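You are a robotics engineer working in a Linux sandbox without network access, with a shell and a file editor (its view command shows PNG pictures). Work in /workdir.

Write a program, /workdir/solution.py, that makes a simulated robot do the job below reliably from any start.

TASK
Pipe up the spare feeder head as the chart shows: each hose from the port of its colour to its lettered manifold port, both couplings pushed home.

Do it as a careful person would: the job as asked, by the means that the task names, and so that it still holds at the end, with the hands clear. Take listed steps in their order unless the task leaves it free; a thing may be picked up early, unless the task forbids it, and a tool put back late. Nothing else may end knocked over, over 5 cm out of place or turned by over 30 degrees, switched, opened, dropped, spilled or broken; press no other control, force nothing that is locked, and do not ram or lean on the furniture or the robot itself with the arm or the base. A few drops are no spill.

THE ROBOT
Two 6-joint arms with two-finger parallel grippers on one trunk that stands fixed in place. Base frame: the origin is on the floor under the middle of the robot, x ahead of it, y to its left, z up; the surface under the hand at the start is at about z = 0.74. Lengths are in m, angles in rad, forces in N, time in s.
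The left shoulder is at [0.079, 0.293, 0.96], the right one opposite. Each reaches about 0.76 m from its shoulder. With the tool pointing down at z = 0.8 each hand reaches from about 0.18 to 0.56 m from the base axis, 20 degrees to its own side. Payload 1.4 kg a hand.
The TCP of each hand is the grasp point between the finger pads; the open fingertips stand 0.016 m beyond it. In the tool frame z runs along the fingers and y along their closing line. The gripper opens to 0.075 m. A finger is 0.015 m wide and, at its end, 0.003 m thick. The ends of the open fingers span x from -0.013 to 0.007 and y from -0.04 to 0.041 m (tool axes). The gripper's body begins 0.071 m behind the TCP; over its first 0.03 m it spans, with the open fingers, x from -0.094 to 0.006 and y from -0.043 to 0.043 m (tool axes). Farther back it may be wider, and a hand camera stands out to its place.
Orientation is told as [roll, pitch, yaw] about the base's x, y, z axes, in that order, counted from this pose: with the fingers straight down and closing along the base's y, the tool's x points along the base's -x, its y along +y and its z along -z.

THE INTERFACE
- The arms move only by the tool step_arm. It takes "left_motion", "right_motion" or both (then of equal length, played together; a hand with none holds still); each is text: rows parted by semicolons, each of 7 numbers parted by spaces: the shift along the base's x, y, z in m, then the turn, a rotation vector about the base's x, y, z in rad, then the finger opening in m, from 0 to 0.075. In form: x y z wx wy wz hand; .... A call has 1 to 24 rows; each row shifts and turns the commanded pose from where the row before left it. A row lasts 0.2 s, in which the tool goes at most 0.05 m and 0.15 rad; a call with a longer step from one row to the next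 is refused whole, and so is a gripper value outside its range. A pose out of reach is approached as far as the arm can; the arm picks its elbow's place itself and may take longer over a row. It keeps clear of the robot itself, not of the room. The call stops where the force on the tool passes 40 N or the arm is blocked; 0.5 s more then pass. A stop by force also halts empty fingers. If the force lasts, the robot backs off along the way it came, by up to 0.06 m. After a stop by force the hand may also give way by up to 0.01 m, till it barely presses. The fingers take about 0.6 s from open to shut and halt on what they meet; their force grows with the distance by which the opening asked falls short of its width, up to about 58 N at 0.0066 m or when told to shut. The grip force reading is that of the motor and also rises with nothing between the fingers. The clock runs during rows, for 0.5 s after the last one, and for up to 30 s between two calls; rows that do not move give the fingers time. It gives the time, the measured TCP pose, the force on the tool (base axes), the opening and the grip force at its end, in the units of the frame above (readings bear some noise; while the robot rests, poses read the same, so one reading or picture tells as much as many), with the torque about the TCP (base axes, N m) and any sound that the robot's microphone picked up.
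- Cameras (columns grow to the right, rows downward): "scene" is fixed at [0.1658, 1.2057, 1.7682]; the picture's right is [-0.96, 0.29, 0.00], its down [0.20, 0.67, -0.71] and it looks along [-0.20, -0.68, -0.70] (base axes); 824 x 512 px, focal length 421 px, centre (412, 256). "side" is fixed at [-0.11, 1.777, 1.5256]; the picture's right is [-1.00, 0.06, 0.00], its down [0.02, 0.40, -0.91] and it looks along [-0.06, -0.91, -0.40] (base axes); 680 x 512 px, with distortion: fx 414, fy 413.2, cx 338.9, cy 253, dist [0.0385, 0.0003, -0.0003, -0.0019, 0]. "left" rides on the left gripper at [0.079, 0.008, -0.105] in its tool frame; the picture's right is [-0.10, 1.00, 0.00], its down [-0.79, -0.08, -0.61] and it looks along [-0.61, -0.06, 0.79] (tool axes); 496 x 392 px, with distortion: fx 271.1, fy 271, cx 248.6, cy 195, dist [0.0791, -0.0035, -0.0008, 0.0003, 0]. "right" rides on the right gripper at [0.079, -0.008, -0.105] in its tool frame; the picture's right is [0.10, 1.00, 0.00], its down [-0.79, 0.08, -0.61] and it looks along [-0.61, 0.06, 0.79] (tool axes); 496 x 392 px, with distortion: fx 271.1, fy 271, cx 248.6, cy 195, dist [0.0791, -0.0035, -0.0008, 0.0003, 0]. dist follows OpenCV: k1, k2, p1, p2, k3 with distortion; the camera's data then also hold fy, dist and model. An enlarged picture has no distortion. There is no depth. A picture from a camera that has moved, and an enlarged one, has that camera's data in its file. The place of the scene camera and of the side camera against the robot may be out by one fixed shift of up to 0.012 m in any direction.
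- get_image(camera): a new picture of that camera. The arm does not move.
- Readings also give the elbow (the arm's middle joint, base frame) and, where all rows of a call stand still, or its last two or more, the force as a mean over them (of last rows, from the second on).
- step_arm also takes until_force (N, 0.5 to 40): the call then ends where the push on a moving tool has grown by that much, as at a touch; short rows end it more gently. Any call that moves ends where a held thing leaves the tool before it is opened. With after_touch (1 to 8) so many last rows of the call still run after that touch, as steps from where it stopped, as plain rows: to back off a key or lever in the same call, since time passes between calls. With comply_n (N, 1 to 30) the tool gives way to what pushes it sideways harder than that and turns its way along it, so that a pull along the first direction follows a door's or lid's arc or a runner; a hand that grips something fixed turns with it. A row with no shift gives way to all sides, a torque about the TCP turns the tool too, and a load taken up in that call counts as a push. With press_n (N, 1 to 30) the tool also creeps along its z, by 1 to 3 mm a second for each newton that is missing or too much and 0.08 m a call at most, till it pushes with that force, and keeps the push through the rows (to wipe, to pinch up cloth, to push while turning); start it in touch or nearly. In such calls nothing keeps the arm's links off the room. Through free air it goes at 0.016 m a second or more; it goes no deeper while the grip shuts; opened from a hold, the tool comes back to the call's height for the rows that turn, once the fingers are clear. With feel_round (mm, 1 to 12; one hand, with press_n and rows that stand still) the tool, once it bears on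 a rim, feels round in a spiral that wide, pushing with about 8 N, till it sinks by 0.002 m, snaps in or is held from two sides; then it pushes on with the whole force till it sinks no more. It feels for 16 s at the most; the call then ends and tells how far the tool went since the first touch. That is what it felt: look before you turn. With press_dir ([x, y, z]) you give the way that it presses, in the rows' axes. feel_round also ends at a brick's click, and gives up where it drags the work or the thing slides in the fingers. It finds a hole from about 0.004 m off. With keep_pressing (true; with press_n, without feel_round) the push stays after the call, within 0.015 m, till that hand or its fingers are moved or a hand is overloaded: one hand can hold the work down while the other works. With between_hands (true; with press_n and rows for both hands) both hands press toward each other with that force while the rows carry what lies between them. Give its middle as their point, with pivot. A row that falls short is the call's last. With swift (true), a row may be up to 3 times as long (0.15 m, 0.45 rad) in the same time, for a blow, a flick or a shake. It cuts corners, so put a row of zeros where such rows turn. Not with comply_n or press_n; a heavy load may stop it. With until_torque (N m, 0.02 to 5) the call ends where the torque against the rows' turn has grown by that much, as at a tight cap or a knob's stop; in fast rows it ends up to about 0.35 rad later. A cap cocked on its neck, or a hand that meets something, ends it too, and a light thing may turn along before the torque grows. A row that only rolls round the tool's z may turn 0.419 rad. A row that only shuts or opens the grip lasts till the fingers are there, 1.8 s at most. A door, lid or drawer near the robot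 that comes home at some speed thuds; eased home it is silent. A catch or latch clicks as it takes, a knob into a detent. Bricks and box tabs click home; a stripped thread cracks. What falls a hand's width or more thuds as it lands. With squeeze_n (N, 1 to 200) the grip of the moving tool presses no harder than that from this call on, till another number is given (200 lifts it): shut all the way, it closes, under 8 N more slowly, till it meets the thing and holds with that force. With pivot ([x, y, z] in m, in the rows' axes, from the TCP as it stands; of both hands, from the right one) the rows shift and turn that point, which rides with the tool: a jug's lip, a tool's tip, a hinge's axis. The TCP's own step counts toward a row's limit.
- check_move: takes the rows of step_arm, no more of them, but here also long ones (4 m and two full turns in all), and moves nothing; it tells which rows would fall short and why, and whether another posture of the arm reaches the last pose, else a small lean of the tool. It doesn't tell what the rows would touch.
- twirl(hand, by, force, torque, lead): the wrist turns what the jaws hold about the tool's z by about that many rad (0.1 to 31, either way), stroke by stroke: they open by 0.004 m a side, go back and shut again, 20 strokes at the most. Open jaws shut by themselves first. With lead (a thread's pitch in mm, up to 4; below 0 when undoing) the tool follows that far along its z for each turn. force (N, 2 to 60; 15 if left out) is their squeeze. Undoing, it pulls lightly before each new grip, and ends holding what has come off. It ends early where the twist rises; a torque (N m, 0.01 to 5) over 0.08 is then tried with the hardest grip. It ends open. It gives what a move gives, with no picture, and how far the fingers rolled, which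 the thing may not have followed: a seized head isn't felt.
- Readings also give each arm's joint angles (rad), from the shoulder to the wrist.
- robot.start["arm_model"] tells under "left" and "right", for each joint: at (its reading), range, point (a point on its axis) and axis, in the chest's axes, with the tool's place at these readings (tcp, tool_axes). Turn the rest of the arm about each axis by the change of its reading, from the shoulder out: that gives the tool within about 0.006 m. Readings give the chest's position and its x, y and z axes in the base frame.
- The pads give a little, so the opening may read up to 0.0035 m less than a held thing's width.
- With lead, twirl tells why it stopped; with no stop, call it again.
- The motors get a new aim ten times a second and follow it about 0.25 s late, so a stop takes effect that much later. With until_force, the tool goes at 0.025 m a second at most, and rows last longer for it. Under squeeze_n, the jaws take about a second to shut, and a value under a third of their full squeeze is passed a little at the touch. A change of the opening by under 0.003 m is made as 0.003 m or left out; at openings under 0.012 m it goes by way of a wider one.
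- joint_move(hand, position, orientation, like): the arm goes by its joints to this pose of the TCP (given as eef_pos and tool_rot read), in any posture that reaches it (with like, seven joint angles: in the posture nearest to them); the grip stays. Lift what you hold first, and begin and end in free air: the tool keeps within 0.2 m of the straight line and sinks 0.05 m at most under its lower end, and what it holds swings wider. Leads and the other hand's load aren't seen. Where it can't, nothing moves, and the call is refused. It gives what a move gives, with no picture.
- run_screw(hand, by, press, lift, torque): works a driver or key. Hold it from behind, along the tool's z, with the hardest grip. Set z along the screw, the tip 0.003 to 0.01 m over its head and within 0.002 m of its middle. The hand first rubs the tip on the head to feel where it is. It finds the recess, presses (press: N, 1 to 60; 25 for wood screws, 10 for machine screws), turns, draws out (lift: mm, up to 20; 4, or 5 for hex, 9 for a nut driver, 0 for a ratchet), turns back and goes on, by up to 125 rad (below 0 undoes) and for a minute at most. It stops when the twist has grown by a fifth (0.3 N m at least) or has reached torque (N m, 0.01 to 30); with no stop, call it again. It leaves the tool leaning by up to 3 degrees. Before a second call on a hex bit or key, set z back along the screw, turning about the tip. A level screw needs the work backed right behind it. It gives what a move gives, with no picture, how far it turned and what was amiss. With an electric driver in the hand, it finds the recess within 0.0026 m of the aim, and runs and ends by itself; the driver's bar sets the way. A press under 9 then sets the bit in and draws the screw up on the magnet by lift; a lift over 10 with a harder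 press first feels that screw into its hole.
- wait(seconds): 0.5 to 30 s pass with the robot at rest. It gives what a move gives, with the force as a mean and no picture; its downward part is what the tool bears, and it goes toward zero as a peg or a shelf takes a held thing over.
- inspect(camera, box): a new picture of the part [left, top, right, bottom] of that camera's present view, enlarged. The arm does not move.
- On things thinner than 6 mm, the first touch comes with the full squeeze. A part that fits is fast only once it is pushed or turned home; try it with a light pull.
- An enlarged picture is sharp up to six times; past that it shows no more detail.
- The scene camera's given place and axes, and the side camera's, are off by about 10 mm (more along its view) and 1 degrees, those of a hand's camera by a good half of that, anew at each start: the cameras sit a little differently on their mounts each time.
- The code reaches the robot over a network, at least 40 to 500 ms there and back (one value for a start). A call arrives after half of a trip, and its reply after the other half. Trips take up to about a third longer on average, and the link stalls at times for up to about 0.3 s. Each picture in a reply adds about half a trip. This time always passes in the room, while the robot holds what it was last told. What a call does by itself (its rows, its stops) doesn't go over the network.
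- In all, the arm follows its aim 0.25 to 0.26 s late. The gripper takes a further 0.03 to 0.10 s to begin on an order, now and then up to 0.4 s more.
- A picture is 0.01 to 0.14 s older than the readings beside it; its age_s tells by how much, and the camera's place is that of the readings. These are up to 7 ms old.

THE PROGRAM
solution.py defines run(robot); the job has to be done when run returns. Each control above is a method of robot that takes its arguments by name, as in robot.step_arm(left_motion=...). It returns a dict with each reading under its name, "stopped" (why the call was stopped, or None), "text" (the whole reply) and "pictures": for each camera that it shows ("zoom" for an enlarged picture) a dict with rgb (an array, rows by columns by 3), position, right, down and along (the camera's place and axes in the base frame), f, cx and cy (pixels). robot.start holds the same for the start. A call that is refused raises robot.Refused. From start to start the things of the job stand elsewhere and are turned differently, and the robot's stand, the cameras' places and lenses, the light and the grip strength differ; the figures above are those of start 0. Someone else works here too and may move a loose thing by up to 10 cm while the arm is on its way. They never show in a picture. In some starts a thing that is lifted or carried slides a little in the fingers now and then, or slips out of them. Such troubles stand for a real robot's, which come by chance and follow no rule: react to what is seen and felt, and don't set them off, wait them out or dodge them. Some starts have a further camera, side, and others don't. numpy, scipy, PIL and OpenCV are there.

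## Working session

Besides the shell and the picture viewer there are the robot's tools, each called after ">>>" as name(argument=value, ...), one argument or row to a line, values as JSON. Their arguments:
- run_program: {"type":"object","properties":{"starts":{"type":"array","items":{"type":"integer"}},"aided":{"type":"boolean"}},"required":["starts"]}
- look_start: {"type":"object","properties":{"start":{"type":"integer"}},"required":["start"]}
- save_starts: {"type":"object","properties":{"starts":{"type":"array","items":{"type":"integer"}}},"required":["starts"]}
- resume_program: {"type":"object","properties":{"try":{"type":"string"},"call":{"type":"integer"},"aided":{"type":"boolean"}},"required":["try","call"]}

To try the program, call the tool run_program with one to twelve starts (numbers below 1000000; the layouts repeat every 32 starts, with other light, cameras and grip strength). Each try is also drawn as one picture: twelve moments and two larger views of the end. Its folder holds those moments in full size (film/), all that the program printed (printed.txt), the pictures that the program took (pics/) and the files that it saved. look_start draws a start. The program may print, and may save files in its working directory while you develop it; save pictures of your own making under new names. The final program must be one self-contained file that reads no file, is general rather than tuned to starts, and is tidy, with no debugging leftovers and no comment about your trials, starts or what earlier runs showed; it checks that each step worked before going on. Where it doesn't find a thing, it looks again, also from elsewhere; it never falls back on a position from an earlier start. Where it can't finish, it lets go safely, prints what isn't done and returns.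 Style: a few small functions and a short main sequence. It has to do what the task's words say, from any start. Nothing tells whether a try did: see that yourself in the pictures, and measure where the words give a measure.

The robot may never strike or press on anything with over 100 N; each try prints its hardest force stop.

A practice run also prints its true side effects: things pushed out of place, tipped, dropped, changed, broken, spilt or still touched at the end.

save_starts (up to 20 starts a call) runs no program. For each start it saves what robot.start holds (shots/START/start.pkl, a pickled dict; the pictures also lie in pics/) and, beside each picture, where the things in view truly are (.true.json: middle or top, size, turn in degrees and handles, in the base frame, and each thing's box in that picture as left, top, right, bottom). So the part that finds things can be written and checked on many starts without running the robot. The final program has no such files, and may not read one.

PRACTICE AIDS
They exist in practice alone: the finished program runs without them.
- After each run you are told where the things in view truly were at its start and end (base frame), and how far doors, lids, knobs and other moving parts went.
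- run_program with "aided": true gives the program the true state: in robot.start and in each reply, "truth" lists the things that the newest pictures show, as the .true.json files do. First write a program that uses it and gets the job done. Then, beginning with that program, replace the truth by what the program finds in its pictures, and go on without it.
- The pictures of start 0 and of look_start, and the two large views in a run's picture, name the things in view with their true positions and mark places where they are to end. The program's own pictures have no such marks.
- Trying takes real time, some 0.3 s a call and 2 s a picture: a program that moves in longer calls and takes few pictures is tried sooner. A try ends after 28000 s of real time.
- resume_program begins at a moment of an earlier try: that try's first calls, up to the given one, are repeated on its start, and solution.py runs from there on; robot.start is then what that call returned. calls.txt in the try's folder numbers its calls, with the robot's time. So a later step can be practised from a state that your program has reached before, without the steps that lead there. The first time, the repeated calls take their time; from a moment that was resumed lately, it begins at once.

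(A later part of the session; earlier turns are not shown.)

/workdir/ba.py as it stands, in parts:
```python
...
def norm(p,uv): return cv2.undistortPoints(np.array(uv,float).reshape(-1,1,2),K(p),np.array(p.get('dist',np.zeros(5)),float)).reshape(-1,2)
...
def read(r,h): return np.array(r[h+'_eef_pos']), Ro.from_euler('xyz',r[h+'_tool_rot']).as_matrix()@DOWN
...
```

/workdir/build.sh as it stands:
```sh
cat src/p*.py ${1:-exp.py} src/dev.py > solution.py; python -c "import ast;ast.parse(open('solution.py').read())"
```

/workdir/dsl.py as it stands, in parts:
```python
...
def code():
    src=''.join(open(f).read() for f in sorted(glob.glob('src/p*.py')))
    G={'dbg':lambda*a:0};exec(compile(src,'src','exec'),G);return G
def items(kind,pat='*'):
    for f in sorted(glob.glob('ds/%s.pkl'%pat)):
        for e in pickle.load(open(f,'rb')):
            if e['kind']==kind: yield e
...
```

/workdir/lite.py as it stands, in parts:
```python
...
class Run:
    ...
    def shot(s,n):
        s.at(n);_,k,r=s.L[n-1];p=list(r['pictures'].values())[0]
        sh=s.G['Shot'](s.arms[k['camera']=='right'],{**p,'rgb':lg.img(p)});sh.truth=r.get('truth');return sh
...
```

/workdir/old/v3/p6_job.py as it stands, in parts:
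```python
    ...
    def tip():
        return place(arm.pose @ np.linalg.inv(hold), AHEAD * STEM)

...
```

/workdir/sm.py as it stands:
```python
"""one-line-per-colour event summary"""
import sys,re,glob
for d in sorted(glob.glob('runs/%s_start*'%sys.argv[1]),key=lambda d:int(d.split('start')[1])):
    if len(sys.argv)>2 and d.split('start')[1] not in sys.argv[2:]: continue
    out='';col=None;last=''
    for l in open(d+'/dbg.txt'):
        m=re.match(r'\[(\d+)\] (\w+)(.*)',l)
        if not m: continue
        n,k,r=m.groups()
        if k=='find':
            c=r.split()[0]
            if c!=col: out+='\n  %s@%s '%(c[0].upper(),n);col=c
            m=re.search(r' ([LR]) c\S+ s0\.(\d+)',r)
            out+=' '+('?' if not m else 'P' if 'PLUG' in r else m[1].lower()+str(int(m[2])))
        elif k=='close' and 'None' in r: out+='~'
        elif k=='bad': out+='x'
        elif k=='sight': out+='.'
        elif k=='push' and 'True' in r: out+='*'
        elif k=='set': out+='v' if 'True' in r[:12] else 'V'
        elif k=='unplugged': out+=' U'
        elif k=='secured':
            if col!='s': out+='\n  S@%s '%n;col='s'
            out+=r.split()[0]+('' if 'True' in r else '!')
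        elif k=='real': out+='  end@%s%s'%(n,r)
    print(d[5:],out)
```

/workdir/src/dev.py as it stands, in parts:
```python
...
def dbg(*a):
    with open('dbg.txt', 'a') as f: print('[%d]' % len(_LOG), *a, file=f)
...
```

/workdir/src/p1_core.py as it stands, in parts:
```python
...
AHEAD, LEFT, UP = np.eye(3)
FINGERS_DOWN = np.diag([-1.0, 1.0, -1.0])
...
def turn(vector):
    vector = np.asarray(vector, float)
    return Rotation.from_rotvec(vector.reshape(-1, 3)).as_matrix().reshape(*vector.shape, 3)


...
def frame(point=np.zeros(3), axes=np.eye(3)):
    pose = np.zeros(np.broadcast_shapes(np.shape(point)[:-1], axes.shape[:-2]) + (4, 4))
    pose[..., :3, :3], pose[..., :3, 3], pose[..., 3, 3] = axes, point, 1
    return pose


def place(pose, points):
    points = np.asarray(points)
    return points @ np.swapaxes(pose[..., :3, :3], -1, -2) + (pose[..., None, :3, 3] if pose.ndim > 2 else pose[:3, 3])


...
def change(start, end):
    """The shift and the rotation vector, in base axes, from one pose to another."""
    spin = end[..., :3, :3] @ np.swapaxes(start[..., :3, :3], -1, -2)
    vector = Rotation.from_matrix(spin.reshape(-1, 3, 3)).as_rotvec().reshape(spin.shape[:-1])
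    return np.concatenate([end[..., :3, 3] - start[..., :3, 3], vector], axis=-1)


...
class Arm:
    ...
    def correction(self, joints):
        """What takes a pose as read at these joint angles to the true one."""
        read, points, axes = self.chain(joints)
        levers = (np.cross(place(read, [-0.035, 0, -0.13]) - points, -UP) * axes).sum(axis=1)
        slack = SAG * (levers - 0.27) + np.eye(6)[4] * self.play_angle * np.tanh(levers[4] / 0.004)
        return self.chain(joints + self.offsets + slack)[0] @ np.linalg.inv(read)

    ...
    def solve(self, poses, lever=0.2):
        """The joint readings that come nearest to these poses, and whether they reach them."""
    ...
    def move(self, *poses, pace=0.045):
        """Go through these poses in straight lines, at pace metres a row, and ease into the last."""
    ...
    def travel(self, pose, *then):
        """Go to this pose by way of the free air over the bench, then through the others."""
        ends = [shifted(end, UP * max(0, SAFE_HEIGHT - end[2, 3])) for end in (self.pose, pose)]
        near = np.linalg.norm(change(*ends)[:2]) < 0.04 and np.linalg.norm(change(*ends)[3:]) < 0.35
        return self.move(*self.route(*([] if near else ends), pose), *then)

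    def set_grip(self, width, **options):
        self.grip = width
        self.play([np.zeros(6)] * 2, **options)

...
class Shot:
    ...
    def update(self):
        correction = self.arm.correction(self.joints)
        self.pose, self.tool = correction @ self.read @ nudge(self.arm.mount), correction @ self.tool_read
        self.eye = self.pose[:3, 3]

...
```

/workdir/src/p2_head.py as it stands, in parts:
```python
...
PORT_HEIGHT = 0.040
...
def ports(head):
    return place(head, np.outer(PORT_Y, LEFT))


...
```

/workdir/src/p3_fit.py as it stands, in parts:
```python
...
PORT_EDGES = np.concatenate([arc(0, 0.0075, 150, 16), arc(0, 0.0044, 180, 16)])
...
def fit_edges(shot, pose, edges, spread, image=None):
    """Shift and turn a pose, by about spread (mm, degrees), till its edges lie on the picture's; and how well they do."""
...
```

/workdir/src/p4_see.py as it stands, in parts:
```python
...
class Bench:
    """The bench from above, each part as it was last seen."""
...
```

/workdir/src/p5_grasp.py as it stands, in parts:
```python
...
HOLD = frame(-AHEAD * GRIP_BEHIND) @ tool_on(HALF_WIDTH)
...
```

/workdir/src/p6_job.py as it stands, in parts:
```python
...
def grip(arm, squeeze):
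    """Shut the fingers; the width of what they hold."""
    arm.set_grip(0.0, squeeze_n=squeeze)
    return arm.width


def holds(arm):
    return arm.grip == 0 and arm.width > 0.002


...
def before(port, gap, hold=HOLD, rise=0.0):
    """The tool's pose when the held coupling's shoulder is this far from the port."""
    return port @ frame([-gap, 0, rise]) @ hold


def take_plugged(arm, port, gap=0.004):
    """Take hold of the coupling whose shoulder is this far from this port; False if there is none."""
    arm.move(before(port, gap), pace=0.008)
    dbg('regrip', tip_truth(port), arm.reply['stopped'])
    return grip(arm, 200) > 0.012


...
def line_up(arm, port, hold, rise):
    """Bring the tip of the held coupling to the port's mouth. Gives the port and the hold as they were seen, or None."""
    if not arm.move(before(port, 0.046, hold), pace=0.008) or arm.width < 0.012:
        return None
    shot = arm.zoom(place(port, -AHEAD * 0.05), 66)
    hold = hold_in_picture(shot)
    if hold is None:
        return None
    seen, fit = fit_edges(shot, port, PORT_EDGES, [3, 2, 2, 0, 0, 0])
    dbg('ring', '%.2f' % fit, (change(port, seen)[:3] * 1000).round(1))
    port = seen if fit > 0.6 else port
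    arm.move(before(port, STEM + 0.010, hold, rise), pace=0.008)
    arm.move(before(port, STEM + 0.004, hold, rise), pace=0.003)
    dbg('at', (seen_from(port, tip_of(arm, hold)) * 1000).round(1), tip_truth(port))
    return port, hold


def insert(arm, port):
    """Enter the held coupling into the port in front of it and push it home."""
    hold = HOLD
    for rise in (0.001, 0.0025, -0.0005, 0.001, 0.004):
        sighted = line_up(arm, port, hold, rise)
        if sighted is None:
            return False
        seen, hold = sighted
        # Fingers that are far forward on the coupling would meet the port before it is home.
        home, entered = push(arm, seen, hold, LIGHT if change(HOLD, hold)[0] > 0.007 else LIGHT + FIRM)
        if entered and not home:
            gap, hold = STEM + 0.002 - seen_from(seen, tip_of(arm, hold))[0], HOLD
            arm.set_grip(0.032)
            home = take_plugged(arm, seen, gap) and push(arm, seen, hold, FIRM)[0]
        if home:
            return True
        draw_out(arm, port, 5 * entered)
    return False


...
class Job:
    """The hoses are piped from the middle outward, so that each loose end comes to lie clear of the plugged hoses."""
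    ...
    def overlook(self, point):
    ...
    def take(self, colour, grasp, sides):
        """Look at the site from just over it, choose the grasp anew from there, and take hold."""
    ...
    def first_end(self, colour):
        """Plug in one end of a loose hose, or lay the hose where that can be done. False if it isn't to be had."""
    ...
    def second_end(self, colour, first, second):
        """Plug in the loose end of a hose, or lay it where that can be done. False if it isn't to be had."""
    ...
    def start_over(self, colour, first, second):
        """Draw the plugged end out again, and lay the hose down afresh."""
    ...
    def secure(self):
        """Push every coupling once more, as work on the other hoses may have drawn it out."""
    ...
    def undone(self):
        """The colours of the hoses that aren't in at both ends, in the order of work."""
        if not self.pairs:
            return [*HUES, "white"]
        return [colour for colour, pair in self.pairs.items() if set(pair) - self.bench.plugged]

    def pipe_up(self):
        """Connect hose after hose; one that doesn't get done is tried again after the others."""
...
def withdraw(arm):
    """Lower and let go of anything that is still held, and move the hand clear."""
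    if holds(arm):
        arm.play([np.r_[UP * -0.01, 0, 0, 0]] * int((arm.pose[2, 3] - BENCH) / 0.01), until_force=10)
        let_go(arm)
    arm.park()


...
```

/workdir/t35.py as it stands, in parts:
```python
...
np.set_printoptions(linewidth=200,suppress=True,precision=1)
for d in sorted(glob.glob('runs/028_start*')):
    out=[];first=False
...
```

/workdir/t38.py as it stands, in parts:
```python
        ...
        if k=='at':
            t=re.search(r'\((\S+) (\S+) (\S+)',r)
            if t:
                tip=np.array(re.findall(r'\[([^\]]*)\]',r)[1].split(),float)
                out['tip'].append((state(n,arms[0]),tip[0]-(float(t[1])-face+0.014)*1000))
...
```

```bash
cd /workdir && python - <<'EOF'
def sub(f,a,b):
    s=open(f).read();assert s.count(a)==1,(f,a,s.count(a));open(f,'w').write(s.replace(a,b))
f='src/p6_job.py'
sub(f,'''    arm.move(before(port, gap), pace=0.008)
    dbg('regrip\'''','''    if holds(arm):
        arm.set_grip(0.032)
    arm.move(before(port, gap), pace=0.008)
    dbg('regrip\'''')
sub(f,'''            arm.set_grip(0.032)
            home = take''','''            home = take''')
sub(f,'''            break
        arm.set_grip(0.032)
''','''            break
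''')
sub('sm.py',"elif k=='push' and 'True' in r: out+='*'","elif k=='push' and 'SNAP' in r: out+='*'\n        elif k=='regrip' and col!='s': out+='g'\n        elif k=='aside' and '[0. 0. 0.]' not in r.replace('-','').replace('[ ','[').replace('  ',' '): out+='/'")
EOF
sh build.sh
cat > t36.py <<'EOF'
"""ring size -> distance, against the true tip error"""
import sys,re,glob,numpy as np,cv2
from lite import *
G=dsl.code();G['SAG'][:]=0;globals().update({k:v for k,v in G.items() if not k.startswith('__') and k not in('Run','run')})
A=[]
for st in sys.argv[1:]:
    R=Run('028_start'+st,G);face=0.517 if st=='26' else 0.467;last=None;out=[]
    for n,k,r in R.ev:
        if k=='sight': ns=n
        if k=='at':
            a=re.findall(r'\[([^\]]*)\]',r); tip=np.array(a[1].split(),float); t=re.search(r'\((\S+) (\S+) (\S+)',r)
            if not t: continue
            e=tip[0]-(float(t[1])-face+0.014)*1000
            sh=R.shot(ns);i=np.abs(R.ports[:,1,3]-sh.tool[1,3]).argmin()
            if i==last or abs(e)>12: continue
            last=i;port=R.ports[i]
            s0,f0=fit_edges(sh,port,PORT_EDGES,[0,2,2,0,0,0]);s1,f1=fit_edges(sh,port,PORT_EDGES,[3,2,2,0,0,0])
            x=change(port,s1)[0]*1000;A.append((e,x,f0,f1))
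            out.append('%d:e%+.0f %+.0f|'%(i,e,x))
    print(st,*out,flush=True)
A=np.array(A);print(A.mean(0),A.std(0),(A[:,0]-A[:,1]).std(),np.polyfit(A[:,1],A[:,0],1),A.min(0))
EOF
export OMP_NUM_THREADS=1 OPENBLAS_NUM_THREADS=1; (python t36.py 0 15 8 1 3 7 14 18 19 22 26 30 & (python t7.py 0; python t7.py 1) > /tmp/t7.txt; wait); sort -n /tmp/t7.txt
```

```text
0 7:e-1 +0| 2:e-3 -2| 5:e-2 -1| 1:e-4 -1| 3:e-4 -1| 0:e-7 +1| 4:e-2 -1| 9:e-2 +1| 6:e-1 -1|
15 2:e-6 -5| 7:e-1 +1| 5:e-4 -2| 1:e-7 -2| 5:e-3 -3| 1:e-6 -2|
8 7:e-1 +0| 2:e-4 -4| 5:e-3 -2| 1:e-2 -2| 0:e-6 -4| 4:e-3 -2| 9:e+0 +4| 6:e-2 -0|
1 7:e-2 -1| 2:e-0 -1| 5:e-2 -1| 1:e+0 +3| 3:e-1 +0| 0:e+1 +1| 4:e-0 -1| 9:e-2 -0| 6:e-1 -2| 8:e-2 -1| 7:e-1 -2|
3 2:e-4 -1| 7:e-6 -1| 5:e+1 -2| 3:e-4 -3| 0:e-6 -3|
7 7:e+0 +1| 2:e-2 -1| 5:e-1 -1| 1:e-2 +1| 3:e-2 -0| 0:e-4 +1| 4:e-1 +0| 9:e-0 +4| 6:e-0 -1| 8:e-2 +3|
14 2:e-2 +2| 7:e-2 -1| 5:e-2 -1| 1:e-2 +2| 3:e-2 -1| 0:e-1 +1| 4:e-1 -1| 9:e-3 +0| 6:e-1 -2| 8:e-3 -2|
18 2:e-1 -1| 7:e-0 +2| 5:e-1 +2| 1:e-1 +4| 0:e-1 +2| 4:e-1 +1| 9:e-2 +3| 6:e-1 +1|
19 2:e-0 +3| 7:e-1 +0| 5:e-2 +0| 1:e-0 +3| 3:e+0 +1| 0:e-0 +2| 4:e-1 -0| 9:e-1 +1| 6:e-2 -0| 8:e-2 +0|
22 2:e-3 -1| 7:e-3 -0| 1:e-4 -1| 3:e-3 -2| 0:e-4 +1| 4:e-3 -1| 9:e-2 -0| 6:e-3 -0| 8:e-2 -1|
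26 2:e-5 -2| 1:e-4 -1| 3:e-3 -2| 0:e-4 -1| 4:e-2 +0| 9:e-1 +2| 6:e-1 -1| 8:e-0 +1|
30 7:e-2 -1| 2:e-2 -0| 5:e-2 -1| 1:e-1 +1| 3:e-2 -1| 0:e-1 +1| 3:e-2 +0| 4:e-1 -2| 9:e-3 -1| 6:e-2 -1| 8:e-2 -0|
[-2.1781 -0.284   0.7713  0.7735] [1.6592 1.7047 0.0546 0.0542] 1.6546819388961014 [ 0.5026 -2.0354] [-7.2    -5.4773  0.5933  0.5916]
0 r:P w:r1.1/24/l0 y:l1.8/252/l12 b:l1.4/72/l12 g:P
1 r:P w:r1.1/24/l0 y:r1.1/24/l0 b:l1.6/72/l24 g:P
2 r:P w:r1.1/54/l0 y:P b:l1.1/54/l12 g:l1.1/54/l12
3 r:l1.8/72/l11 w:r1.1/24/l0 y:r1.3/54/l12 b:l1.3/54/l12 g:l1.2/90/l12
4 r:P w:r1.1/24/l0 y:r1.2/90/l0 b:l1.6/24/l24 g:l1.0/72/l0
5 r:P w:r1.1/24/l0 y:r1.1/24/l0 b:l1.6/24/l24 g:P
6 r:l1.5/54/l0 w:l1.0/72/l0 y:r1.1/24/l0 b:l1.6/24/l24 g:l1.5/126/l12
7 r:l1.4/54/l11 w:r1.1/24/l0 y:r1.3/54/l12 b:l1.1/72/l12 g:l1.1/90/l0
8 r:P w:r1.1/24/l0 y:l1.7/234/l0 b:l1.6/54/l24 g:l1.1/90/l0
9 r:P w:r1.1/24/l0 y:P b:l1.1/72/l12 g:P
10 r:P w:r1.1/24/l0 y:r1.1/24/l0 b:l1.6/24/l24 g:P
11 r:P w:P y:r1.1/72/l0 b:l1.6/54/l24 g:l1.4/90/l12
12 r:P w:r1.1/24/l0 y:r1.2/24/l0 b:l1.3/90/l12 g:P
13 r:P w:r1.1/24/l0 y:r1.2/24/l0 b:l1.6/54/l11 g:P
14 r:P w:r1.1/54/l0 y:P b:l1.6/54/l11 g:P
15 r:l1.7/216/l0 w:r1.1/24/l0 y:l1.7/198/l0 b:l1.2/72/l12 g:l1.0/72/l0
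16 r:P w:r1.1/24/l0 y:r1.1/24/l0 b:l1.4/90/l12 g:P
17 r:P w:r1.1/24/l0 y:l1.0/72/l0 b:l1.5/108/l12 g:P
18 r:P w:r1.1/24/l0 y:r1.1/24/l0 b:l1.7/54/l0 g:P
19 r:P w:r1.1/24/l0 y:l1.1/90/l0 b:P g:P
20 r:l1.6/54/l12 w:r1.1/24/l0 y:r1.3/24/l12 b:l1.5/108/l0 g:P
21 r:P w:r1.1/24/l0 y:r1.1/24/l0 b:l1.5/54/l11 g:P
22 r:l1.7/198/l0 w:r1.1/72/l0 y:r1.1/24/l0 b:l1.1/72/l12 g:l1.4/54/l12
23 r:P w:r1.1/24/l0 y:r1.1/24/l0 b:l1.6/72/l24 g:P
24 r:P w:r1.1/24/l0 y:r1.1/24/l0 b:l1.9/108/l24 g:P
25 r:P w:r1.1/24/l0 y:l1.1/90/l0 b:l1.6/54/l11 g:P
26 r:P w:l1.1/90/l0 y:r1.2/24/l12 b:l1.7/54/l24 g:l1.3/126/l0
27 r:P w:r1.1/24/l0 y:r1.1/24/l0 b:l1.5/108/l12 g:P
28 r:P w:r1.1/24/l0 y:l1.0/72/l0 b:l1.7/54/l24 g:l1.0/54/l0
29 r:P w:r1.1/24/l0 y:r1.3/72/l12 b:l1.6/54/l11 g:l1.1/72/l12
30 r:P w:l1.0/72/l0 y:r1.7/54/l11 b:l1.5/72/l0 g:l1.0/54/l0
31 r:l1.7/198/l0 w:r1.1/24/l0 y:r1.4/54/l0 b:l1.5/126/l0 g:l1.2/90/l12
```

```bash
cd /workdir && sed -i 's/PORT_EDGES, \[3, 2, 2, 0, 0, 0\]/PORT_EDGES, [1.5, 2, 2, 0, 0, 0]/' src/p6_job.py && sh build.sh && cat > fake.py <<'EOF'
"""runs the handling code on an ideal arm with logged pictures, to catch slips in rarely used paths"""
import sys,types,numpy as np,lg,lite,dsl
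G=dsl.code();globals().update({k:v for k,v in G.items() if not k.startswith('__')})
G.update(desc=lambda *a:'',tru=lambda *a:'',tip_truth=lambda *a:'',_LAST={})
if len(sys.argv)>1: G['dbg']=lambda *a:print(*a)
R=lite.Run('028_start7',G);rng=np.random.default_rng(0)
pics=[(i+1,e) for i,e in enumerate(R.L) if e[2].get('pictures') and i>50]
class Fake:
    Refused=KeyError;start=R.st;n=0;rows=0
    def __init__(s): s.state=dict(R.st);s.heard=None
    def step_arm(s,**k):
        s.n+=1;side='left' if 'left_motion' in k else 'right';a=R.arms[side=='right']
        rows=np.array([r.split() for r in k[side+'_motion'].split(';')],float);s.rows+=len(rows)
        assert len(rows)<=24 and np.linalg.norm(rows[:,:3],axis=1).max()<=0.05 and np.linalg.norm(rows[:,3:6],axis=1).max()<=0.15 and 0<=rows[:,6].min() and rows[:,6].max()<=0.075,rows
        p=a.read.copy()
        for r in rows[:5] if 'until_force' in k else rows: p=frame(p[:3,3]+r[:3],turn(r[3:6])@p[:3,:3])
        j=a.solve(a.correction(a.joints)@p)[0];J=np.zeros(7);J[a.JOINTS]=j
        s.state={**s.state,side+'_eef_pos':p[:3,3],side+'_tool_rot':Rotation.from_matrix(p[:3,:3]@FINGERS_DOWN).as_euler('xyz'),side+'_joint angles':J,side+'_width':rows[-1,6] or (0.016 if k.get('squeeze_n',200)==200 else 0.005),'stopped':None,'heard':'snap' if rng.random()<0.06 else 'pop' if rng.random()<0.002 else None}
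        return s.state
    def pic(s,kind,camera):
        a=R.arms[camera=='right'];best=None
        for n,e in pics:
            if e[0]==kind and e[1]['camera']==camera:
                r=next(x[2] for x in R.L[n-1::-1] if 'left_eef_pos' in x[2]);d=np.linalg.norm(np.array(r[camera+'_eef_pos'])-a.read[:3,3])+rng.random()*0.03
                if best is None or d<best[0]: best=(d,e)
        s.n+=1;return {'pictures':{c:{**p,'rgb':lg.img(p)} for c,p in best[1][2]['pictures'].items()}}
    def get_image(s,camera): return s.pic('get_image',camera)
    def inspect(s,camera,box): return s.pic('inspect',camera)
F=Fake()
for a in R.arms: a.robot=F;a.take(R.st)
job=Job(R.arms);job.head=R.head;job.bench=Bench(R.head);job.ports=R.ports;job.pairs=R.pairs;job.places=place(R.head,[(x,y,-PORT_HEIGHT) for x,y in Job.SURVEY])
for p in job.places: job.overlook(p)
arm=R.arms[0]
job.first_end('red');print('first',F.n,F.rows)
job.bench.plugged={2};job.second_end('red',2,7);print('second',F.n,F.rows)
job.bench.plugged={2};job.start_over('red',2,7);print('over',F.n,F.rows)
G['hold_in_picture']=lambda s:frame(AHEAD*0.008)@HOLD
arm.travel(before(job.ports[3],0.06));grip(arm,200);print(insert(arm,job.ports[3]),F.n,F.rows)
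job.bench.plugged={2,7};job.secure();print('secure',F.n,F.rows)
job.connect=lambda c:job.bench.plugged.update(job.pairs[c]) if rng.random()<0.7 else print('fail',c)
job.pipe_up();print(job.undone(),F.n)
for a in R.arms: withdraw(a)
EOF
time python fake.py 2>&1 | tail -20
```

```text
first 20 160
second 27 219
over 38 357
True 90 494
secure 186 1481
fail white
fail blue
fail white
fail white
['white'] 186
real	0m6.412s
user	0m6.703s
sys	0m0.536s
```

```bash
cd /workdir && mkdir -p old/v4 && cp src/*.py old/v4/
```

```text
(no output)
```

>>> run_program(
  starts=[17,20,23,25,28,29,31,34,36,38,43,47],
  aided=true,
)

```text
start 17: the program ran to its end; ended at 1788 s after 900 calls; force stops 3, the hardest at 42 N; side effects: green hose a is still touched; blue hose is still touched; picture: runs/031_start17/film.png
truly, at the start (base frame, m): green hose middle [0.552, 0.428, 0.744]; green coupling middle [0.668, 0.48, 0.748], turned -80.0 degrees; green coupling middle [0.679, 0.421, 0.748], turned -80.0 degrees; red hose middle [0.552, 0.4, 0.749]; red coupling middle [0.669, 0.367, 0.748], turned -110.0 degrees; red coupling middle [0.65, 0.314, 0.748], turned -109.0 degrees; blue hose middle [0.636, 0.265, 0.745]; blue coupling middle [0.663, 0.166, 0.748], turned 168.0 degrees; blue coupling middle [0.604, 0.178, 0.748], turned 168.0 degrees; yellow hose middle [0.391, -0.102, 0.745]; yellow coupling middle [0.526, -0.093, 0.748], turned -101.0 degrees; yellow coupling middle [0.493, -0.182, 0.749], turned -110.0 degrees; white hose middle [0.509, -0.169, 0.744]; white coupling middle [0.637, -0.173, 0.748], turned -104.0 degrees; white coupling middle [0.62, -0.231, 0.748], turned -106.0 degrees; end cone middle [0.483, -0.605, 0.751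], turned -90.0 degrees
truly, at the end (base frame, m): green hose middle [0.338, 0.044, 0.779]; green coupling middle [0.453, -0.014, 0.779], turned 87.0 degrees; green coupling middle [0.467, 0.083, 0.78], turned 90.0 degrees; red hose middle [0.357, 0.155, 0.763]; red coupling middle [0.467, 0.262, 0.78], turned -88.0 degrees; red coupling middle [0.467, 0.033, 0.78], turned -91.0 degrees; blue hose middle [0.407, 0.068, 0.791]; blue coupling middle [0.466, -0.056, 0.781], turned 90.0 degrees; blue coupling middle [0.466, 0.172, 0.78], turned 91.0 degrees; yellow hose middle [0.346, 0.287, 0.762]; yellow coupling middle [0.467, 0.357, 0.779], turned -89.0 degrees; yellow coupling middle [0.467, 0.218, 0.78], turned -91.0 degrees; white hose middle [0.35, 0.22, 0.761]; white coupling middle [0.467, 0.312, 0.78], turned -89.0 degrees; white coupling middle [0.467, 0.128, 0.78], turned -91.0 degrees; end cone middle [0.483, -0.605, 0.751], turned -90.0 degrees
        ^^^^^^^^^^^^^^^^^^^^^^^^^^^^^
RuntimeError: dev cap

start 20: the program ran to its end; ended at 1387 s after 593 calls; force stops 1, the hardest at 40 N; side effects: yellow hose b on the floor; picture: runs/031_start20/film.png
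truly, at the start (base frame, m): green hose middle [0.388, 0.595, 0.744]; green coupling middle [0.514, 0.564, 0.748], turned -123.0 degrees; green coupling middle [0.481, 0.513, 0.748], turned -123.0 degrees; red hose middle [0.489, 0.395, 0.744]; red coupling middle [0.586, 0.431, 0.748], turned -58.0 degrees; red coupling middle [0.618, 0.38, 0.748], turned -58.0 degrees; blue hose middle [0.594, 0.14, 0.744]; blue coupling middle [0.651, 0.032, 0.748], turned -158.0 degrees; blue coupling middle [0.595, 0.009, 0.748], turned -158.0 degrees; yellow hose middle [0.509, -0.099, 0.778]; yellow coupling middle [0.621, -0.078, 0.75], turned -109.0 degrees; yellow coupling middle [0.613, -0.15, 0.751], turned -111.0 degrees; white hose middle [0.407, -0.221, 0.744]; white coupling middle [0.534, -0.225, 0.748], turned -106.0 degrees; white coupling middle [0.518, -0.283, 0.748], turned -106.0 degrees; end cone middle [0.483, -0.605, 0.751], turned -90.0 degrees
truly, at the end (base frame, m): green hose middle [0.345, 0.029, 0.763]; green coupling middle [0.467, 0.083, 0.78], turned -90.0 degrees; green coupling middle [0.467, -0.012, 0.78], turned -90.0 degrees; red hose middle [0.366, 0.13, 0.763]; red coupling middle [0.466, 0.033, 0.779], turned 90.0 degrees; red coupling middle [0.466, 0.263, 0.78], turned 90.0 degrees; blue hose middle [0.356, 0.063, 0.768]; blue coupling middle [0.467, 0.172, 0.78], turned -89.0 degrees; blue coupling middle [0.467, -0.057, 0.78], turned -91.0 degrees; yellow hose middle [0.193, 0.067, 0.052]; yellow coupling middle [0.143, 0.174, 0.057], turned -157.0 degrees; yellow coupling middle [0.252, 0.149, 0.016], turned 160.0 degrees; white hose middle [0.35, 0.218, 0.764]; white coupling middle [0.467, 0.128, 0.78], turned 90.0 degrees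; white coupling middle [0.467, 0.312, 0.78], turned 92.0 degrees; jogger pad middle [0.323, 0.685, 0.751], turned 0.0 degrees
Not done: the hoses yellow

start 23: the program ran to its end; ended at 1071 s after 519 calls; force stops 0; side effects: none; picture: runs/031_start23/film.png
truly, at the start (base frame, m): green hose middle [0.474, 0.444, 0.744]; green coupling middle [0.564, 0.535, 0.748], turned -59.0 degrees; green coupling middle [0.595, 0.484, 0.748], turned -58.0 degrees; red hose middle [0.344, 0.368, 0.745]; red coupling middle [0.458, 0.433, 0.749], turned -74.0 degrees; red coupling middle [0.472, 0.354, 0.748], turned -81.0 degrees; blue hose middle [0.62, 0.097, 0.744]; blue coupling middle [0.655, -0.026, 0.748], turned -178.0 degrees; blue coupling middle [0.595, -0.029, 0.748], turned -178.0 degrees; yellow hose middle [0.496, -0.225, 0.747]; yellow coupling middle [0.614, -0.174, 0.748], turned -85.0 degrees; yellow coupling middle [0.619, -0.234, 0.748], turned -85.0 degrees; white hose middle [0.382, -0.22, 0.744]; white coupling middle [0.507, -0.194, 0.748], turned -92.0 degrees; white coupling middle [0.505, -0.254, 0.748], turned -92.0 degrees; end cone middle [0.483, -0.655, 0.751], turned -90.0 degrees
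truly, at the end (base frame, m): green hose middle [0.345, -0.015, 0.764]; green coupling middle [0.467, 0.032, 0.78], turned -90.0 degrees; green coupling middle [0.467, -0.063, 0.78], turned -90.0 degrees; red hose middle [0.357, 0.098, 0.761]; red coupling middle [0.467, 0.212, 0.78], turned -89.0 degrees; red coupling middle [0.467, -0.017, 0.78], turned -90.0 degrees; blue hose middle [0.356, 0.007, 0.763]; blue coupling middle [0.467, 0.122, 0.78], turned -90.0 degrees; blue coupling middle [0.467, -0.107, 0.78], turned -90.0 degrees; yellow hose middle [0.347, 0.231, 0.764]; yellow coupling middle [0.467, 0.307, 0.78], turned -90.0 degrees; yellow coupling middle [0.467, 0.168, 0.78], turned -90.0 degrees; white hose middle [0.351, 0.169, 0.761]; white coupling middle [0.467, 0.262, 0.78], turned -89.0 degrees; white coupling middle [0.467, 0.077, 0.78], turned -90.0 degrees; jogger pad middle [0.323, 0.635, 0.751], turned 0.0 degrees
All five hoses are piped up.

start 25: the program ran to its end; ended at 1135 s after 517 calls; force stops 0; side effects: none; picture: runs/031_start25/film.png
truly, at the start (base frame, m): green hose middle [0.479, 0.444, 0.744]; green coupling middle [0.572, 0.532, 0.748], turned -61.0 degrees; green coupling middle [0.602, 0.479, 0.748], turned -60.0 degrees; red hose middle [0.362, 0.444, 0.745]; red coupling middle [0.496, 0.453, 0.749], turned -100.0 degrees; red coupling middle [0.462, 0.358, 0.748], turned -115.0 degrees; blue hose middle [0.619, 0.245, 0.744]; blue coupling middle [0.645, 0.12, 0.748], turned 178.0 degrees; blue coupling middle [0.585, 0.122, 0.748], turned 178.0 degrees; yellow hose middle [0.338, -0.155, 0.744]; yellow coupling middle [0.466, -0.153, 0.748], turned -103.0 degrees; yellow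 coupling middle [0.452, -0.211, 0.748], turned -103.0 degrees; white hose middle [0.533, -0.326, 0.744]; white coupling middle [0.638, -0.254, 0.748], turned -69.0 degrees; white coupling middle [0.66, -0.31, 0.748], turned -69.0 degrees; jogger pad middle [0.323, 0.635, 0.751], turned 0.0 degrees
truly, at the end (base frame, m): green hose middle [0.344, -0.015, 0.765]; green coupling middle [0.467, 0.032, 0.78], turned -90.0 degrees; green coupling middle [0.467, -0.063, 0.78], turned -90.0 degrees; red hose middle [0.357, 0.099, 0.761]; red coupling middle [0.467, 0.212, 0.78], turned -89.0 degrees; red coupling middle [0.467, -0.017, 0.78], turned -90.0 degrees; blue hose middle [0.359, -0.006, 0.763]; blue coupling middle [0.467, 0.122, 0.78], turned -90.0 degrees; blue coupling middle [0.467, -0.107, 0.78], turned -90.0 degrees; yellow hose middle [0.347, 0.237, 0.763]; yellow coupling middle [0.467, 0.307, 0.78], turned -90.0 degrees; yellow coupling middle [0.467, 0.168, 0.78], turned -90.0 degrees; white hose middle [0.351, 0.17, 0.761]; white coupling middle [0.467, 0.262, 0.78], turned -90.0 degrees; white coupling middle [0.467, 0.078, 0.78], turned -90.0 degrees; jogger pad middle [0.323, 0.635, 0.751], turned 0.0 degrees
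All five hoses are piped up.

start 28: the program ran to its end; ended at 1159 s after 544 calls; force stops 0; side effects: none; picture: runs/031_start28/film.png
truly, at the start (base frame, m): green hose middle [0.566, 0.482, 0.744]; green coupling middle [0.658, 0.57, 0.748], turned -60.0 degrees; green coupling middle [0.688, 0.518, 0.748], turned -60.0 degrees; red hose middle [0.495, 0.43, 0.748]; red coupling middle [0.617, 0.408, 0.748], turned -108.0 degrees; red coupling middle [0.598, 0.351, 0.749], turned -108.0 degrees; blue hose middle [0.645, 0.243, 0.744]; blue coupling middle [0.644, 0.115, 0.748], turned 166.0 degrees; blue coupling middle [0.586, 0.13, 0.748], turned 166.0 degrees; yellow hose middle [0.397, -0.106, 0.745]; yellow coupling middle [0.525, -0.125, 0.748], turned -111.0 degrees; yellow coupling middle [0.495, -0.187, 0.749], turned -116.0 degrees; white hose middle [0.509, -0.188, 0.744]; white coupling middle [0.636, -0.203, 0.748], turned -111.0 degrees; white coupling middle [0.615, -0.26, 0.748], turned -111.0 degrees; jogger pad middle [0.323, 0.685, 0.751], turned 0.0 degrees
truly, at the end (base frame, m): green hose middle [0.345, 0.042, 0.763]; green coupling middle [0.467, 0.083, 0.78], turned -90.0 degrees; green coupling middle [0.467, -0.012, 0.78], turned -90.0 degrees; red hose middle [0.357, 0.154, 0.763]; red coupling middle [0.467, 0.262, 0.78], turned -89.0 degrees; red coupling middle [0.467, 0.033, 0.78], turned -90.0 degrees; blue hose middle [0.356, 0.057, 0.766]; blue coupling middle [0.467, 0.172, 0.78], turned -89.0 degrees; blue coupling middle [0.467, -0.057, 0.78], turned -90.0 degrees; yellow hose middle [0.346, 0.287, 0.764]; yellow coupling middle [0.467, 0.218, 0.78], turned -90.0 degrees;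 white hose middle [0.35, 0.22, 0.762]; white coupling middle [0.467, 0.312, 0.78], turned -89.0 degrees; white coupling middle [0.467, 0.128, 0.78], turned -90.0 degrees; jogger pad middle [0.323, 0.685, 0.751], turned 0.0 degrees; thumb nut middle [0.388, 0.646, 0.748], turned -90.0 degrees
All five hoses are piped up.

start 29: the program ran to its end; ended at 998 s after 504 calls; force stops 0; side effects: none; picture: runs/031_start29/film.png
truly, at the start (base frame, m): green hose middle [0.556, 0.549, 0.744]; green coupling middle [0.684, 0.553, 0.748], turned -102.0 degrees; green coupling middle [0.671, 0.494, 0.748], turned -102.0 degrees; red hose middle [0.531, 0.466, 0.744]; red coupling middle [0.657, 0.446, 0.748], turned -113.0 degrees; red coupling middle [0.633, 0.39, 0.748], turned -113.0 degrees; blue hose middle [0.615, 0.184, 0.744]; blue coupling middle [0.639, 0.059, 0.748], turned 177.0 degrees; blue coupling middle [0.579, 0.062, 0.748], turned 177.0 degrees; yellow hose middle [0.526, -0.118, 0.749]; yellow coupling middle [0.599, -0.01, 0.749], turned -52.0 degrees; yellow coupling middle [0.636, -0.058, 0.748], turned -52.0 degrees; white hose middle [0.516, -0.172, 0.744]; white coupling middle [0.637, -0.132, 0.748], turned -86.0 degrees; white coupling middle [0.641, -0.192, 0.748], turned -86.0 degrees; jogger pad middle [0.323, 0.685, 0.751], turned 0.0 degrees
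truly, at the end (base frame, m): green hose middle [0.345, 0.036, 0.763]; green coupling middle [0.467, 0.082, 0.78], turned -90.0 degrees; green coupling middle [0.467, -0.013, 0.78], turned -90.0 degrees; red hose middle [0.357, 0.148, 0.761]; red coupling middle [0.467, 0.262, 0.78], turned -89.0 degrees; red coupling middle [0.467, 0.033, 0.78], turned -90.0 degrees; blue hose middle [0.356, 0.057, 0.763]; blue coupling middle [0.467, 0.172, 0.78], turned -90.0 degrees; blue coupling middle [0.467, -0.057, 0.78], turned -90.0 degrees; yellow hose middle [0.347, 0.281, 0.767]; yellow coupling middle [0.467, 0.357, 0.78], turned -90.0 degrees; yellow coupling middle [0.467, 0.218, 0.78], turned -90.0 degrees; white hose middle [0.351, 0.22, 0.761]; white coupling middle [0.467, 0.312, 0.78], turned -89.0 degrees; white coupling middle [0.467, 0.128, 0.78], turned -90.0 degrees; jogger pad middle [0.323, 0.685, 0.751], turned 0.0 degrees
All five hoses are piped up.

start 31: the program ran to its end; ended at 1599 s after 727 calls; force stops 1, the hardest at 44 N; side effects: none; picture: runs/031_start31/film.png
truly, at the start (base frame, m): green hose middle [0.55, 0.588, 0.744]; green coupling middle [0.678, 0.609, 0.748], turned -99.0 degrees; green coupling middle [0.668, 0.55, 0.748], turned -99.0 degrees; red hose middle [0.529, 0.322, 0.813]; red coupling middle [0.596, 0.38, 0.749], turned -73.0 degrees; red coupling middle [0.614, 0.323, 0.748], turned -73.0 degrees; blue hose middle [0.645, 0.24, 0.744]; blue coupling middle [0.66, 0.111, 0.748], turned 174.0 degrees; blue coupling middle [0.601, 0.122, 0.748], turned 174.0 degrees; yellow hose middle [0.541, -0.102, 0.749]; yellow coupling middle [0.612, 0.008, 0.748], turned -53.0 degrees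; yellow coupling middle [0.648, -0.04, 0.748], turned -53.0 degrees; white hose middle [0.555, -0.184, 0.744]; white coupling middle [0.679, -0.213, 0.748], turned -117.0 degrees; white coupling middle [0.652, -0.267, 0.748], turned -117.0 degrees; jogger pad middle [0.323, 0.685, 0.751], turned 0.0 degrees
truly, at the end (base frame, m): green hose middle [0.345, 0.027, 0.762]; green coupling middle [0.467, 0.083, 0.78], turned -90.0 degrees; green coupling middle [0.467, -0.012, 0.78], turned -90.0 degrees; red hose middle [0.365, 0.147, 0.788]; red coupling middle [0.467, 0.262, 0.78], turned -90.0 degrees; red coupling middle [0.467, 0.033, 0.78], turned -105.0 degrees; blue hose middle [0.356, 0.057, 0.762]; blue coupling middle [0.467, 0.172, 0.78], turned -90.0 degrees; blue coupling middle [0.467, -0.057, 0.78], turned -91.0 degrees; yellow hose middle [0.347, 0.278, 0.766]; yellow coupling middle [0.467, 0.357, 0.78], turned -90.0 degrees; yellow coupling middle [0.467, 0.218, 0.78], turned -90.0 degrees; white hose middle [0.351, 0.22, 0.761]; white coupling middle [0.467, 0.312, 0.78], turned -89.0 degrees; white coupling middle [0.467, 0.128, 0.78], turned -90.0 degrees; jogger pad middle [0.323, 0.685, 0.751], turned 0.0 degrees
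All five hoses are piped up.

start 34: the program ran to its end; ended at 967 s after 493 calls; force stops 1, the hardest at 40 N; side effects: none; picture: runs/031_start34/film.png
truly, at the start (base frame, m): green hose middle [0.55, 0.546, 0.744]; green coupling middle [0.666, 0.5, 0.748], turned -127.0 degrees; green coupling middle [0.634, 0.448, 0.748], turned -125.0 degrees; red hose middle [0.505, 0.604, 0.746]; red coupling middle [0.619, 0.558, 0.749], turned -120.0 degrees; red coupling middle [0.624, 0.587, 0.75], turned -88.0 degrees; blue hose middle [0.596, 0.169, 0.744]; blue coupling middle [0.644, 0.052, 0.748], turned -170.0 degrees; blue coupling middle [0.585, 0.041, 0.748], turned -170.0 degrees; yellow hose middle [0.376, -0.045, 0.744]; yellow coupling middle [0.503, -0.06, 0.748], turned -110.0 degrees; yellow coupling middle [0.482, -0.116, 0.748], turned -110.0 degrees; white hose middle [0.563, -0.186, 0.744]; white coupling middle [0.679, -0.132, 0.748], turned -79.0 degrees; white coupling middle [0.69, -0.191, 0.748], turned -79.0 degrees; end cone middle [0.483, -0.555, 0.751], turned -90.0 degrees
truly, at the end (base frame, m): green hose middle [0.345, 0.087, 0.762]; green coupling middle [0.467, 0.133, 0.78], turned -90.0 degrees; green coupling middle [0.467, 0.038, 0.78], turned -91.0 degrees; red hose middle [0.359, 0.211, 0.76]; red coupling middle [0.467, 0.313, 0.78], turned -90.0 degrees; red coupling middle [0.467, 0.083, 0.78], turned -91.0 degrees; blue hose middle [0.356, 0.108, 0.762]; blue coupling middle [0.467, 0.222, 0.78], turned -89.0 degrees; blue coupling middle [0.467, -0.007, 0.78], turned -90.0 degrees; yellow hose middle [0.346, 0.337, 0.763]; yellow coupling middle [0.467, 0.407, 0.78], turned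 -89.0 degrees; yellow coupling middle [0.467, 0.268, 0.78], turned -90.0 degrees; white hose middle [0.351, 0.27, 0.761]; white coupling middle [0.467, 0.363, 0.78], turned -90.0 degrees; white coupling middle [0.467, 0.178, 0.78], turned -91.0 degrees; thumb nut middle [0.388, 0.696, 0.748], turned -90.0 degrees
All five hoses are piped up.

start 36: the program ran to its end; ended at 1874 s after 769 calls; force stops 1, the hardest at 41 N; side effects: none; picture: runs/031_start36/film.png
truly, at the start (base frame, m): green hose middle [0.527, 0.571, 0.744]; green coupling middle [0.637, 0.636, 0.748], turned -73.0 degrees; green coupling middle [0.655, 0.578, 0.748], turned -73.0 degrees; red hose middle [0.315, 0.449, 0.744]; red coupling middle [0.439, 0.477, 0.748], turned -91.0 degrees; red coupling middle [0.438, 0.417, 0.748], turned -91.0 degrees; blue hose middle [0.651, 0.225, 0.744]; blue coupling middle [0.654, 0.098, 0.748], turned 168.0 degrees; blue coupling middle [0.596, 0.11, 0.748], turned 168.0 degrees; yellow hose middle [0.575, -0.079, 0.744]; yellow coupling middle [0.681, -0.008, 0.748], turned -70.0 degrees; yellow coupling middle [0.701, -0.065, 0.748], turned -70.0 degrees; white hose middle [0.52, -0.18, 0.744]; white coupling middle [0.634, -0.123, 0.748], turned -77.0 degrees; white coupling middle [0.647, -0.182, 0.748], turned -77.0 degrees; end cone middle [0.483, -0.555, 0.751], turned -90.0 degrees
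truly, at the end (base frame, m): green hose middle [0.345, 0.085, 0.761]; green coupling middle [0.467, 0.132, 0.78], turned -90.0 degrees; green coupling middle [0.467, 0.037, 0.78], turned -90.0 degrees; red hose middle [0.357, 0.199, 0.768]; red coupling middle [0.467, 0.312, 0.78], turned -90.0 degrees; red coupling middle [0.467, 0.082, 0.78], turned -90.0 degrees; blue hose middle [0.358, 0.101, 0.761]; blue coupling middle [0.467, 0.222, 0.78], turned -89.0 degrees; blue coupling middle [0.467, -0.008, 0.78], turned -90.0 degrees; yellow hose middle [0.347, 0.336, 0.762]; yellow coupling middle [0.467, 0.407, 0.78], turned -90.0 degrees; yellow coupling middle [0.467, 0.267, 0.78], turned -90.0 degrees; white hose middle [0.351, 0.27, 0.76]; white coupling middle [0.467, 0.362, 0.78], turned -89.0 degrees; white coupling middle [0.467, 0.178, 0.78], turned -90.0 degrees; end cone middle [0.483, -0.555, 0.751], turned -90.0 degrees
All five hoses are piped up.

start 38: the program ran to its end; ended at 1141 s after 544 calls; force stops 0; side effects: none; picture: runs/031_start38/film.png
truly, at the start (base frame, m): green hose middle [0.574, 0.678, 0.744]; green coupling middle [0.702, 0.68, 0.748], turned -105.0 degrees; green coupling middle [0.687, 0.622, 0.748], turned -105.0 degrees; red hose middle [0.543, 0.498, 0.744]; red coupling middle [0.645, 0.471, 0.748], turned -94.0 degrees; red coupling middle [0.641, 0.411, 0.748], turned -94.0 degrees; blue hose middle [0.642, 0.382, 0.747]; blue coupling middle [0.671, 0.259, 0.749], turned 176.0 degrees; blue coupling middle [0.611, 0.263, 0.748], turned 177.0 degrees; yellow hose middle [0.517, -0.1, 0.746]; yellow coupling middle [0.604, -0.014, 0.748], turned -54.0 degrees; yellow coupling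 middle [0.639, -0.063, 0.748], turned -54.0 degrees; white hose middle [0.404, -0.101, 0.744]; white coupling middle [0.529, -0.123, 0.748], turned -114.0 degrees; white coupling middle [0.505, -0.178, 0.748], turned -114.0 degrees; end cone middle [0.483, -0.505, 0.751], turned -90.0 degrees
truly, at the end (base frame, m): green hose middle [0.345, 0.131, 0.762]; green coupling middle [0.467, 0.183, 0.78], turned -90.0 degrees; green coupling middle [0.467, 0.088, 0.78], turned -90.0 degrees; red hose middle [0.364, 0.264, 0.761]; red coupling middle [0.467, 0.362, 0.78], turned -88.0 degrees; red coupling middle [0.467, 0.133, 0.78], turned -91.0 degrees; blue hose middle [0.356, 0.155, 0.763]; blue coupling middle [0.467, 0.272, 0.78], turned -89.0 degrees; blue coupling middle [0.467, 0.043, 0.78], turned -90.0 degrees; yellow hose middle [0.347, 0.393, 0.764]; yellow coupling middle [0.467, 0.457, 0.78], turned -89.0 degrees; yellow coupling middle [0.467, 0.317, 0.78], turned -90.0 degrees; white hose middle [0.351, 0.32, 0.761]; white coupling middle [0.467, 0.412, 0.78], turned -89.0 degrees; white coupling middle [0.467, 0.228, 0.78], turned -90.0 degrees; end cone middle [0.483, -0.505, 0.751], turned -90.0 degrees
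All five hoses are piped up.

start 43: the program ran to its end; ended at 1088 s after 498 calls; force stops 1, the hardest at 46 N; side effects: none; picture: runs/031_start43/film.png
truly, at the start (base frame, m): green hose middle [0.55, 0.665, 0.745]; green coupling middle [0.675, 0.631, 0.748], turned -125.0 degrees; green coupling middle [0.641, 0.582, 0.748], turned -125.0 degrees; red hose middle [0.414, 0.61, 0.744]; red coupling middle [0.537, 0.576, 0.748], turned -119.0 degrees; red coupling middle [0.508, 0.524, 0.748], turned -119.0 degrees; blue hose middle [0.668, 0.298, 0.744]; blue coupling middle [0.65, 0.169, 0.748], turned 152.0 degrees; blue coupling middle [0.597, 0.197, 0.748], turned 152.0 degrees; yellow hose middle [0.542, -0.027, 0.747]; yellow coupling middle [0.669, -0.013, 0.748], turned -100.0 degrees; yellow coupling middle [0.659, -0.072, 0.748], turned -100.0 degrees; white hose middle [0.336, -0.093, 0.744]; white coupling middle [0.461, -0.117, 0.748], turned -114.0 degrees; white coupling middle [0.436, -0.171, 0.748], turned -114.0 degrees; end cone middle [0.483, -0.505, 0.751], turned -90.0 degrees
truly, at the end (base frame, m): green hose middle [0.346, 0.124, 0.763]; green coupling middle [0.467, 0.183, 0.78], turned -90.0 degrees; green coupling middle [0.467, 0.088, 0.78], turned -90.0 degrees; red hose middle [0.357, 0.246, 0.76]; red coupling middle [0.467, 0.362, 0.78], turned -89.0 degrees; red coupling middle [0.467, 0.133, 0.78], turned -90.0 degrees; blue hose middle [0.356, 0.153, 0.763]; blue coupling middle [0.467, 0.272, 0.78], turned -89.0 degrees; blue coupling middle [0.467, 0.043, 0.78], turned -90.0 degrees; yellow hose middle [0.346, 0.383, 0.765]; yellow coupling middle [0.467, 0.457, 0.78],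 turned -89.0 degrees; yellow coupling middle [0.467, 0.317, 0.78], turned -90.0 degrees; white hose middle [0.351, 0.319, 0.761]; white coupling middle [0.467, 0.412, 0.78], turned -89.0 degrees; white coupling middle [0.467, 0.228, 0.78], turned -90.0 degrees; end cone middle [0.483, -0.505, 0.751], turned -90.0 degrees
All five hoses are piped up.

start 47: the program ran to its end; ended at 1791 s after 826 calls; force stops 0; side effects: none; picture: runs/031_start47/film.png
truly, at the start (base frame, m): green hose middle [0.546, 0.533, 0.744]; green coupling middle [0.666, 0.575, 0.748], turned -84.0 degrees; green coupling middle [0.672, 0.515, 0.748], turned -84.0 degrees; red hose middle [0.54, 0.386, 0.747]; red coupling middle [0.62, 0.357, 0.748], turned -81.0 degrees; red coupling middle [0.63, 0.297, 0.748], turned -81.0 degrees; blue hose middle [0.605, 0.183, 0.744]; blue coupling middle [0.642, 0.061, 0.748], turned -177.0 degrees; blue coupling middle [0.582, 0.057, 0.748], turned -177.0 degrees; yellow hose middle [0.512, -0.07, 0.781]; yellow coupling middle [0.615, -0.016, 0.749], turned -87.0 degrees; yellow coupling middle [0.625, -0.078, 0.751], turned -83.0 degrees; white hose middle [0.429, -0.205, 0.744]; white coupling middle [0.544, -0.15, 0.748], turned -78.0 degrees; white coupling middle [0.557, -0.209, 0.748], turned -78.0 degrees; end cone middle [0.483, -0.605, 0.751], turned -90.0 degrees
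truly, at the end (base frame, m): green hose middle [0.345, 0.036, 0.762]; green coupling middle [0.467, 0.082, 0.78], turned -90.0 degrees; green coupling middle [0.467, -0.012, 0.779], turned -91.0 degrees; red hose middle [0.453, 0.117, 0.767]; red coupling middle [0.467, 0.263, 0.78], turned 88.0 degrees; red coupling middle [0.467, 0.032, 0.78], turned 91.0 degrees; blue hose middle [0.356, 0.058, 0.763]; blue coupling middle [0.467, 0.172, 0.78], turned -90.0 degrees; blue coupling middle [0.467, -0.057, 0.78], turned -90.0 degrees; yellow hose middle [0.36, 0.263, 0.796]; yellow coupling middle [0.467, 0.357, 0.78], turned 90.0 degrees; yellow coupling middle [0.467, 0.217, 0.78], turned -90.0 degrees; white hose middle [0.351, 0.22, 0.762]; white coupling middle [0.467, 0.128, 0.78], turned 90.0 degrees; white coupling middle [0.467, 0.312, 0.78], turned 91.0 degrees; jogger pad middle [0.323, 0.685, 0.751], turned 0.0 degrees
All five hoses are piped up.
```

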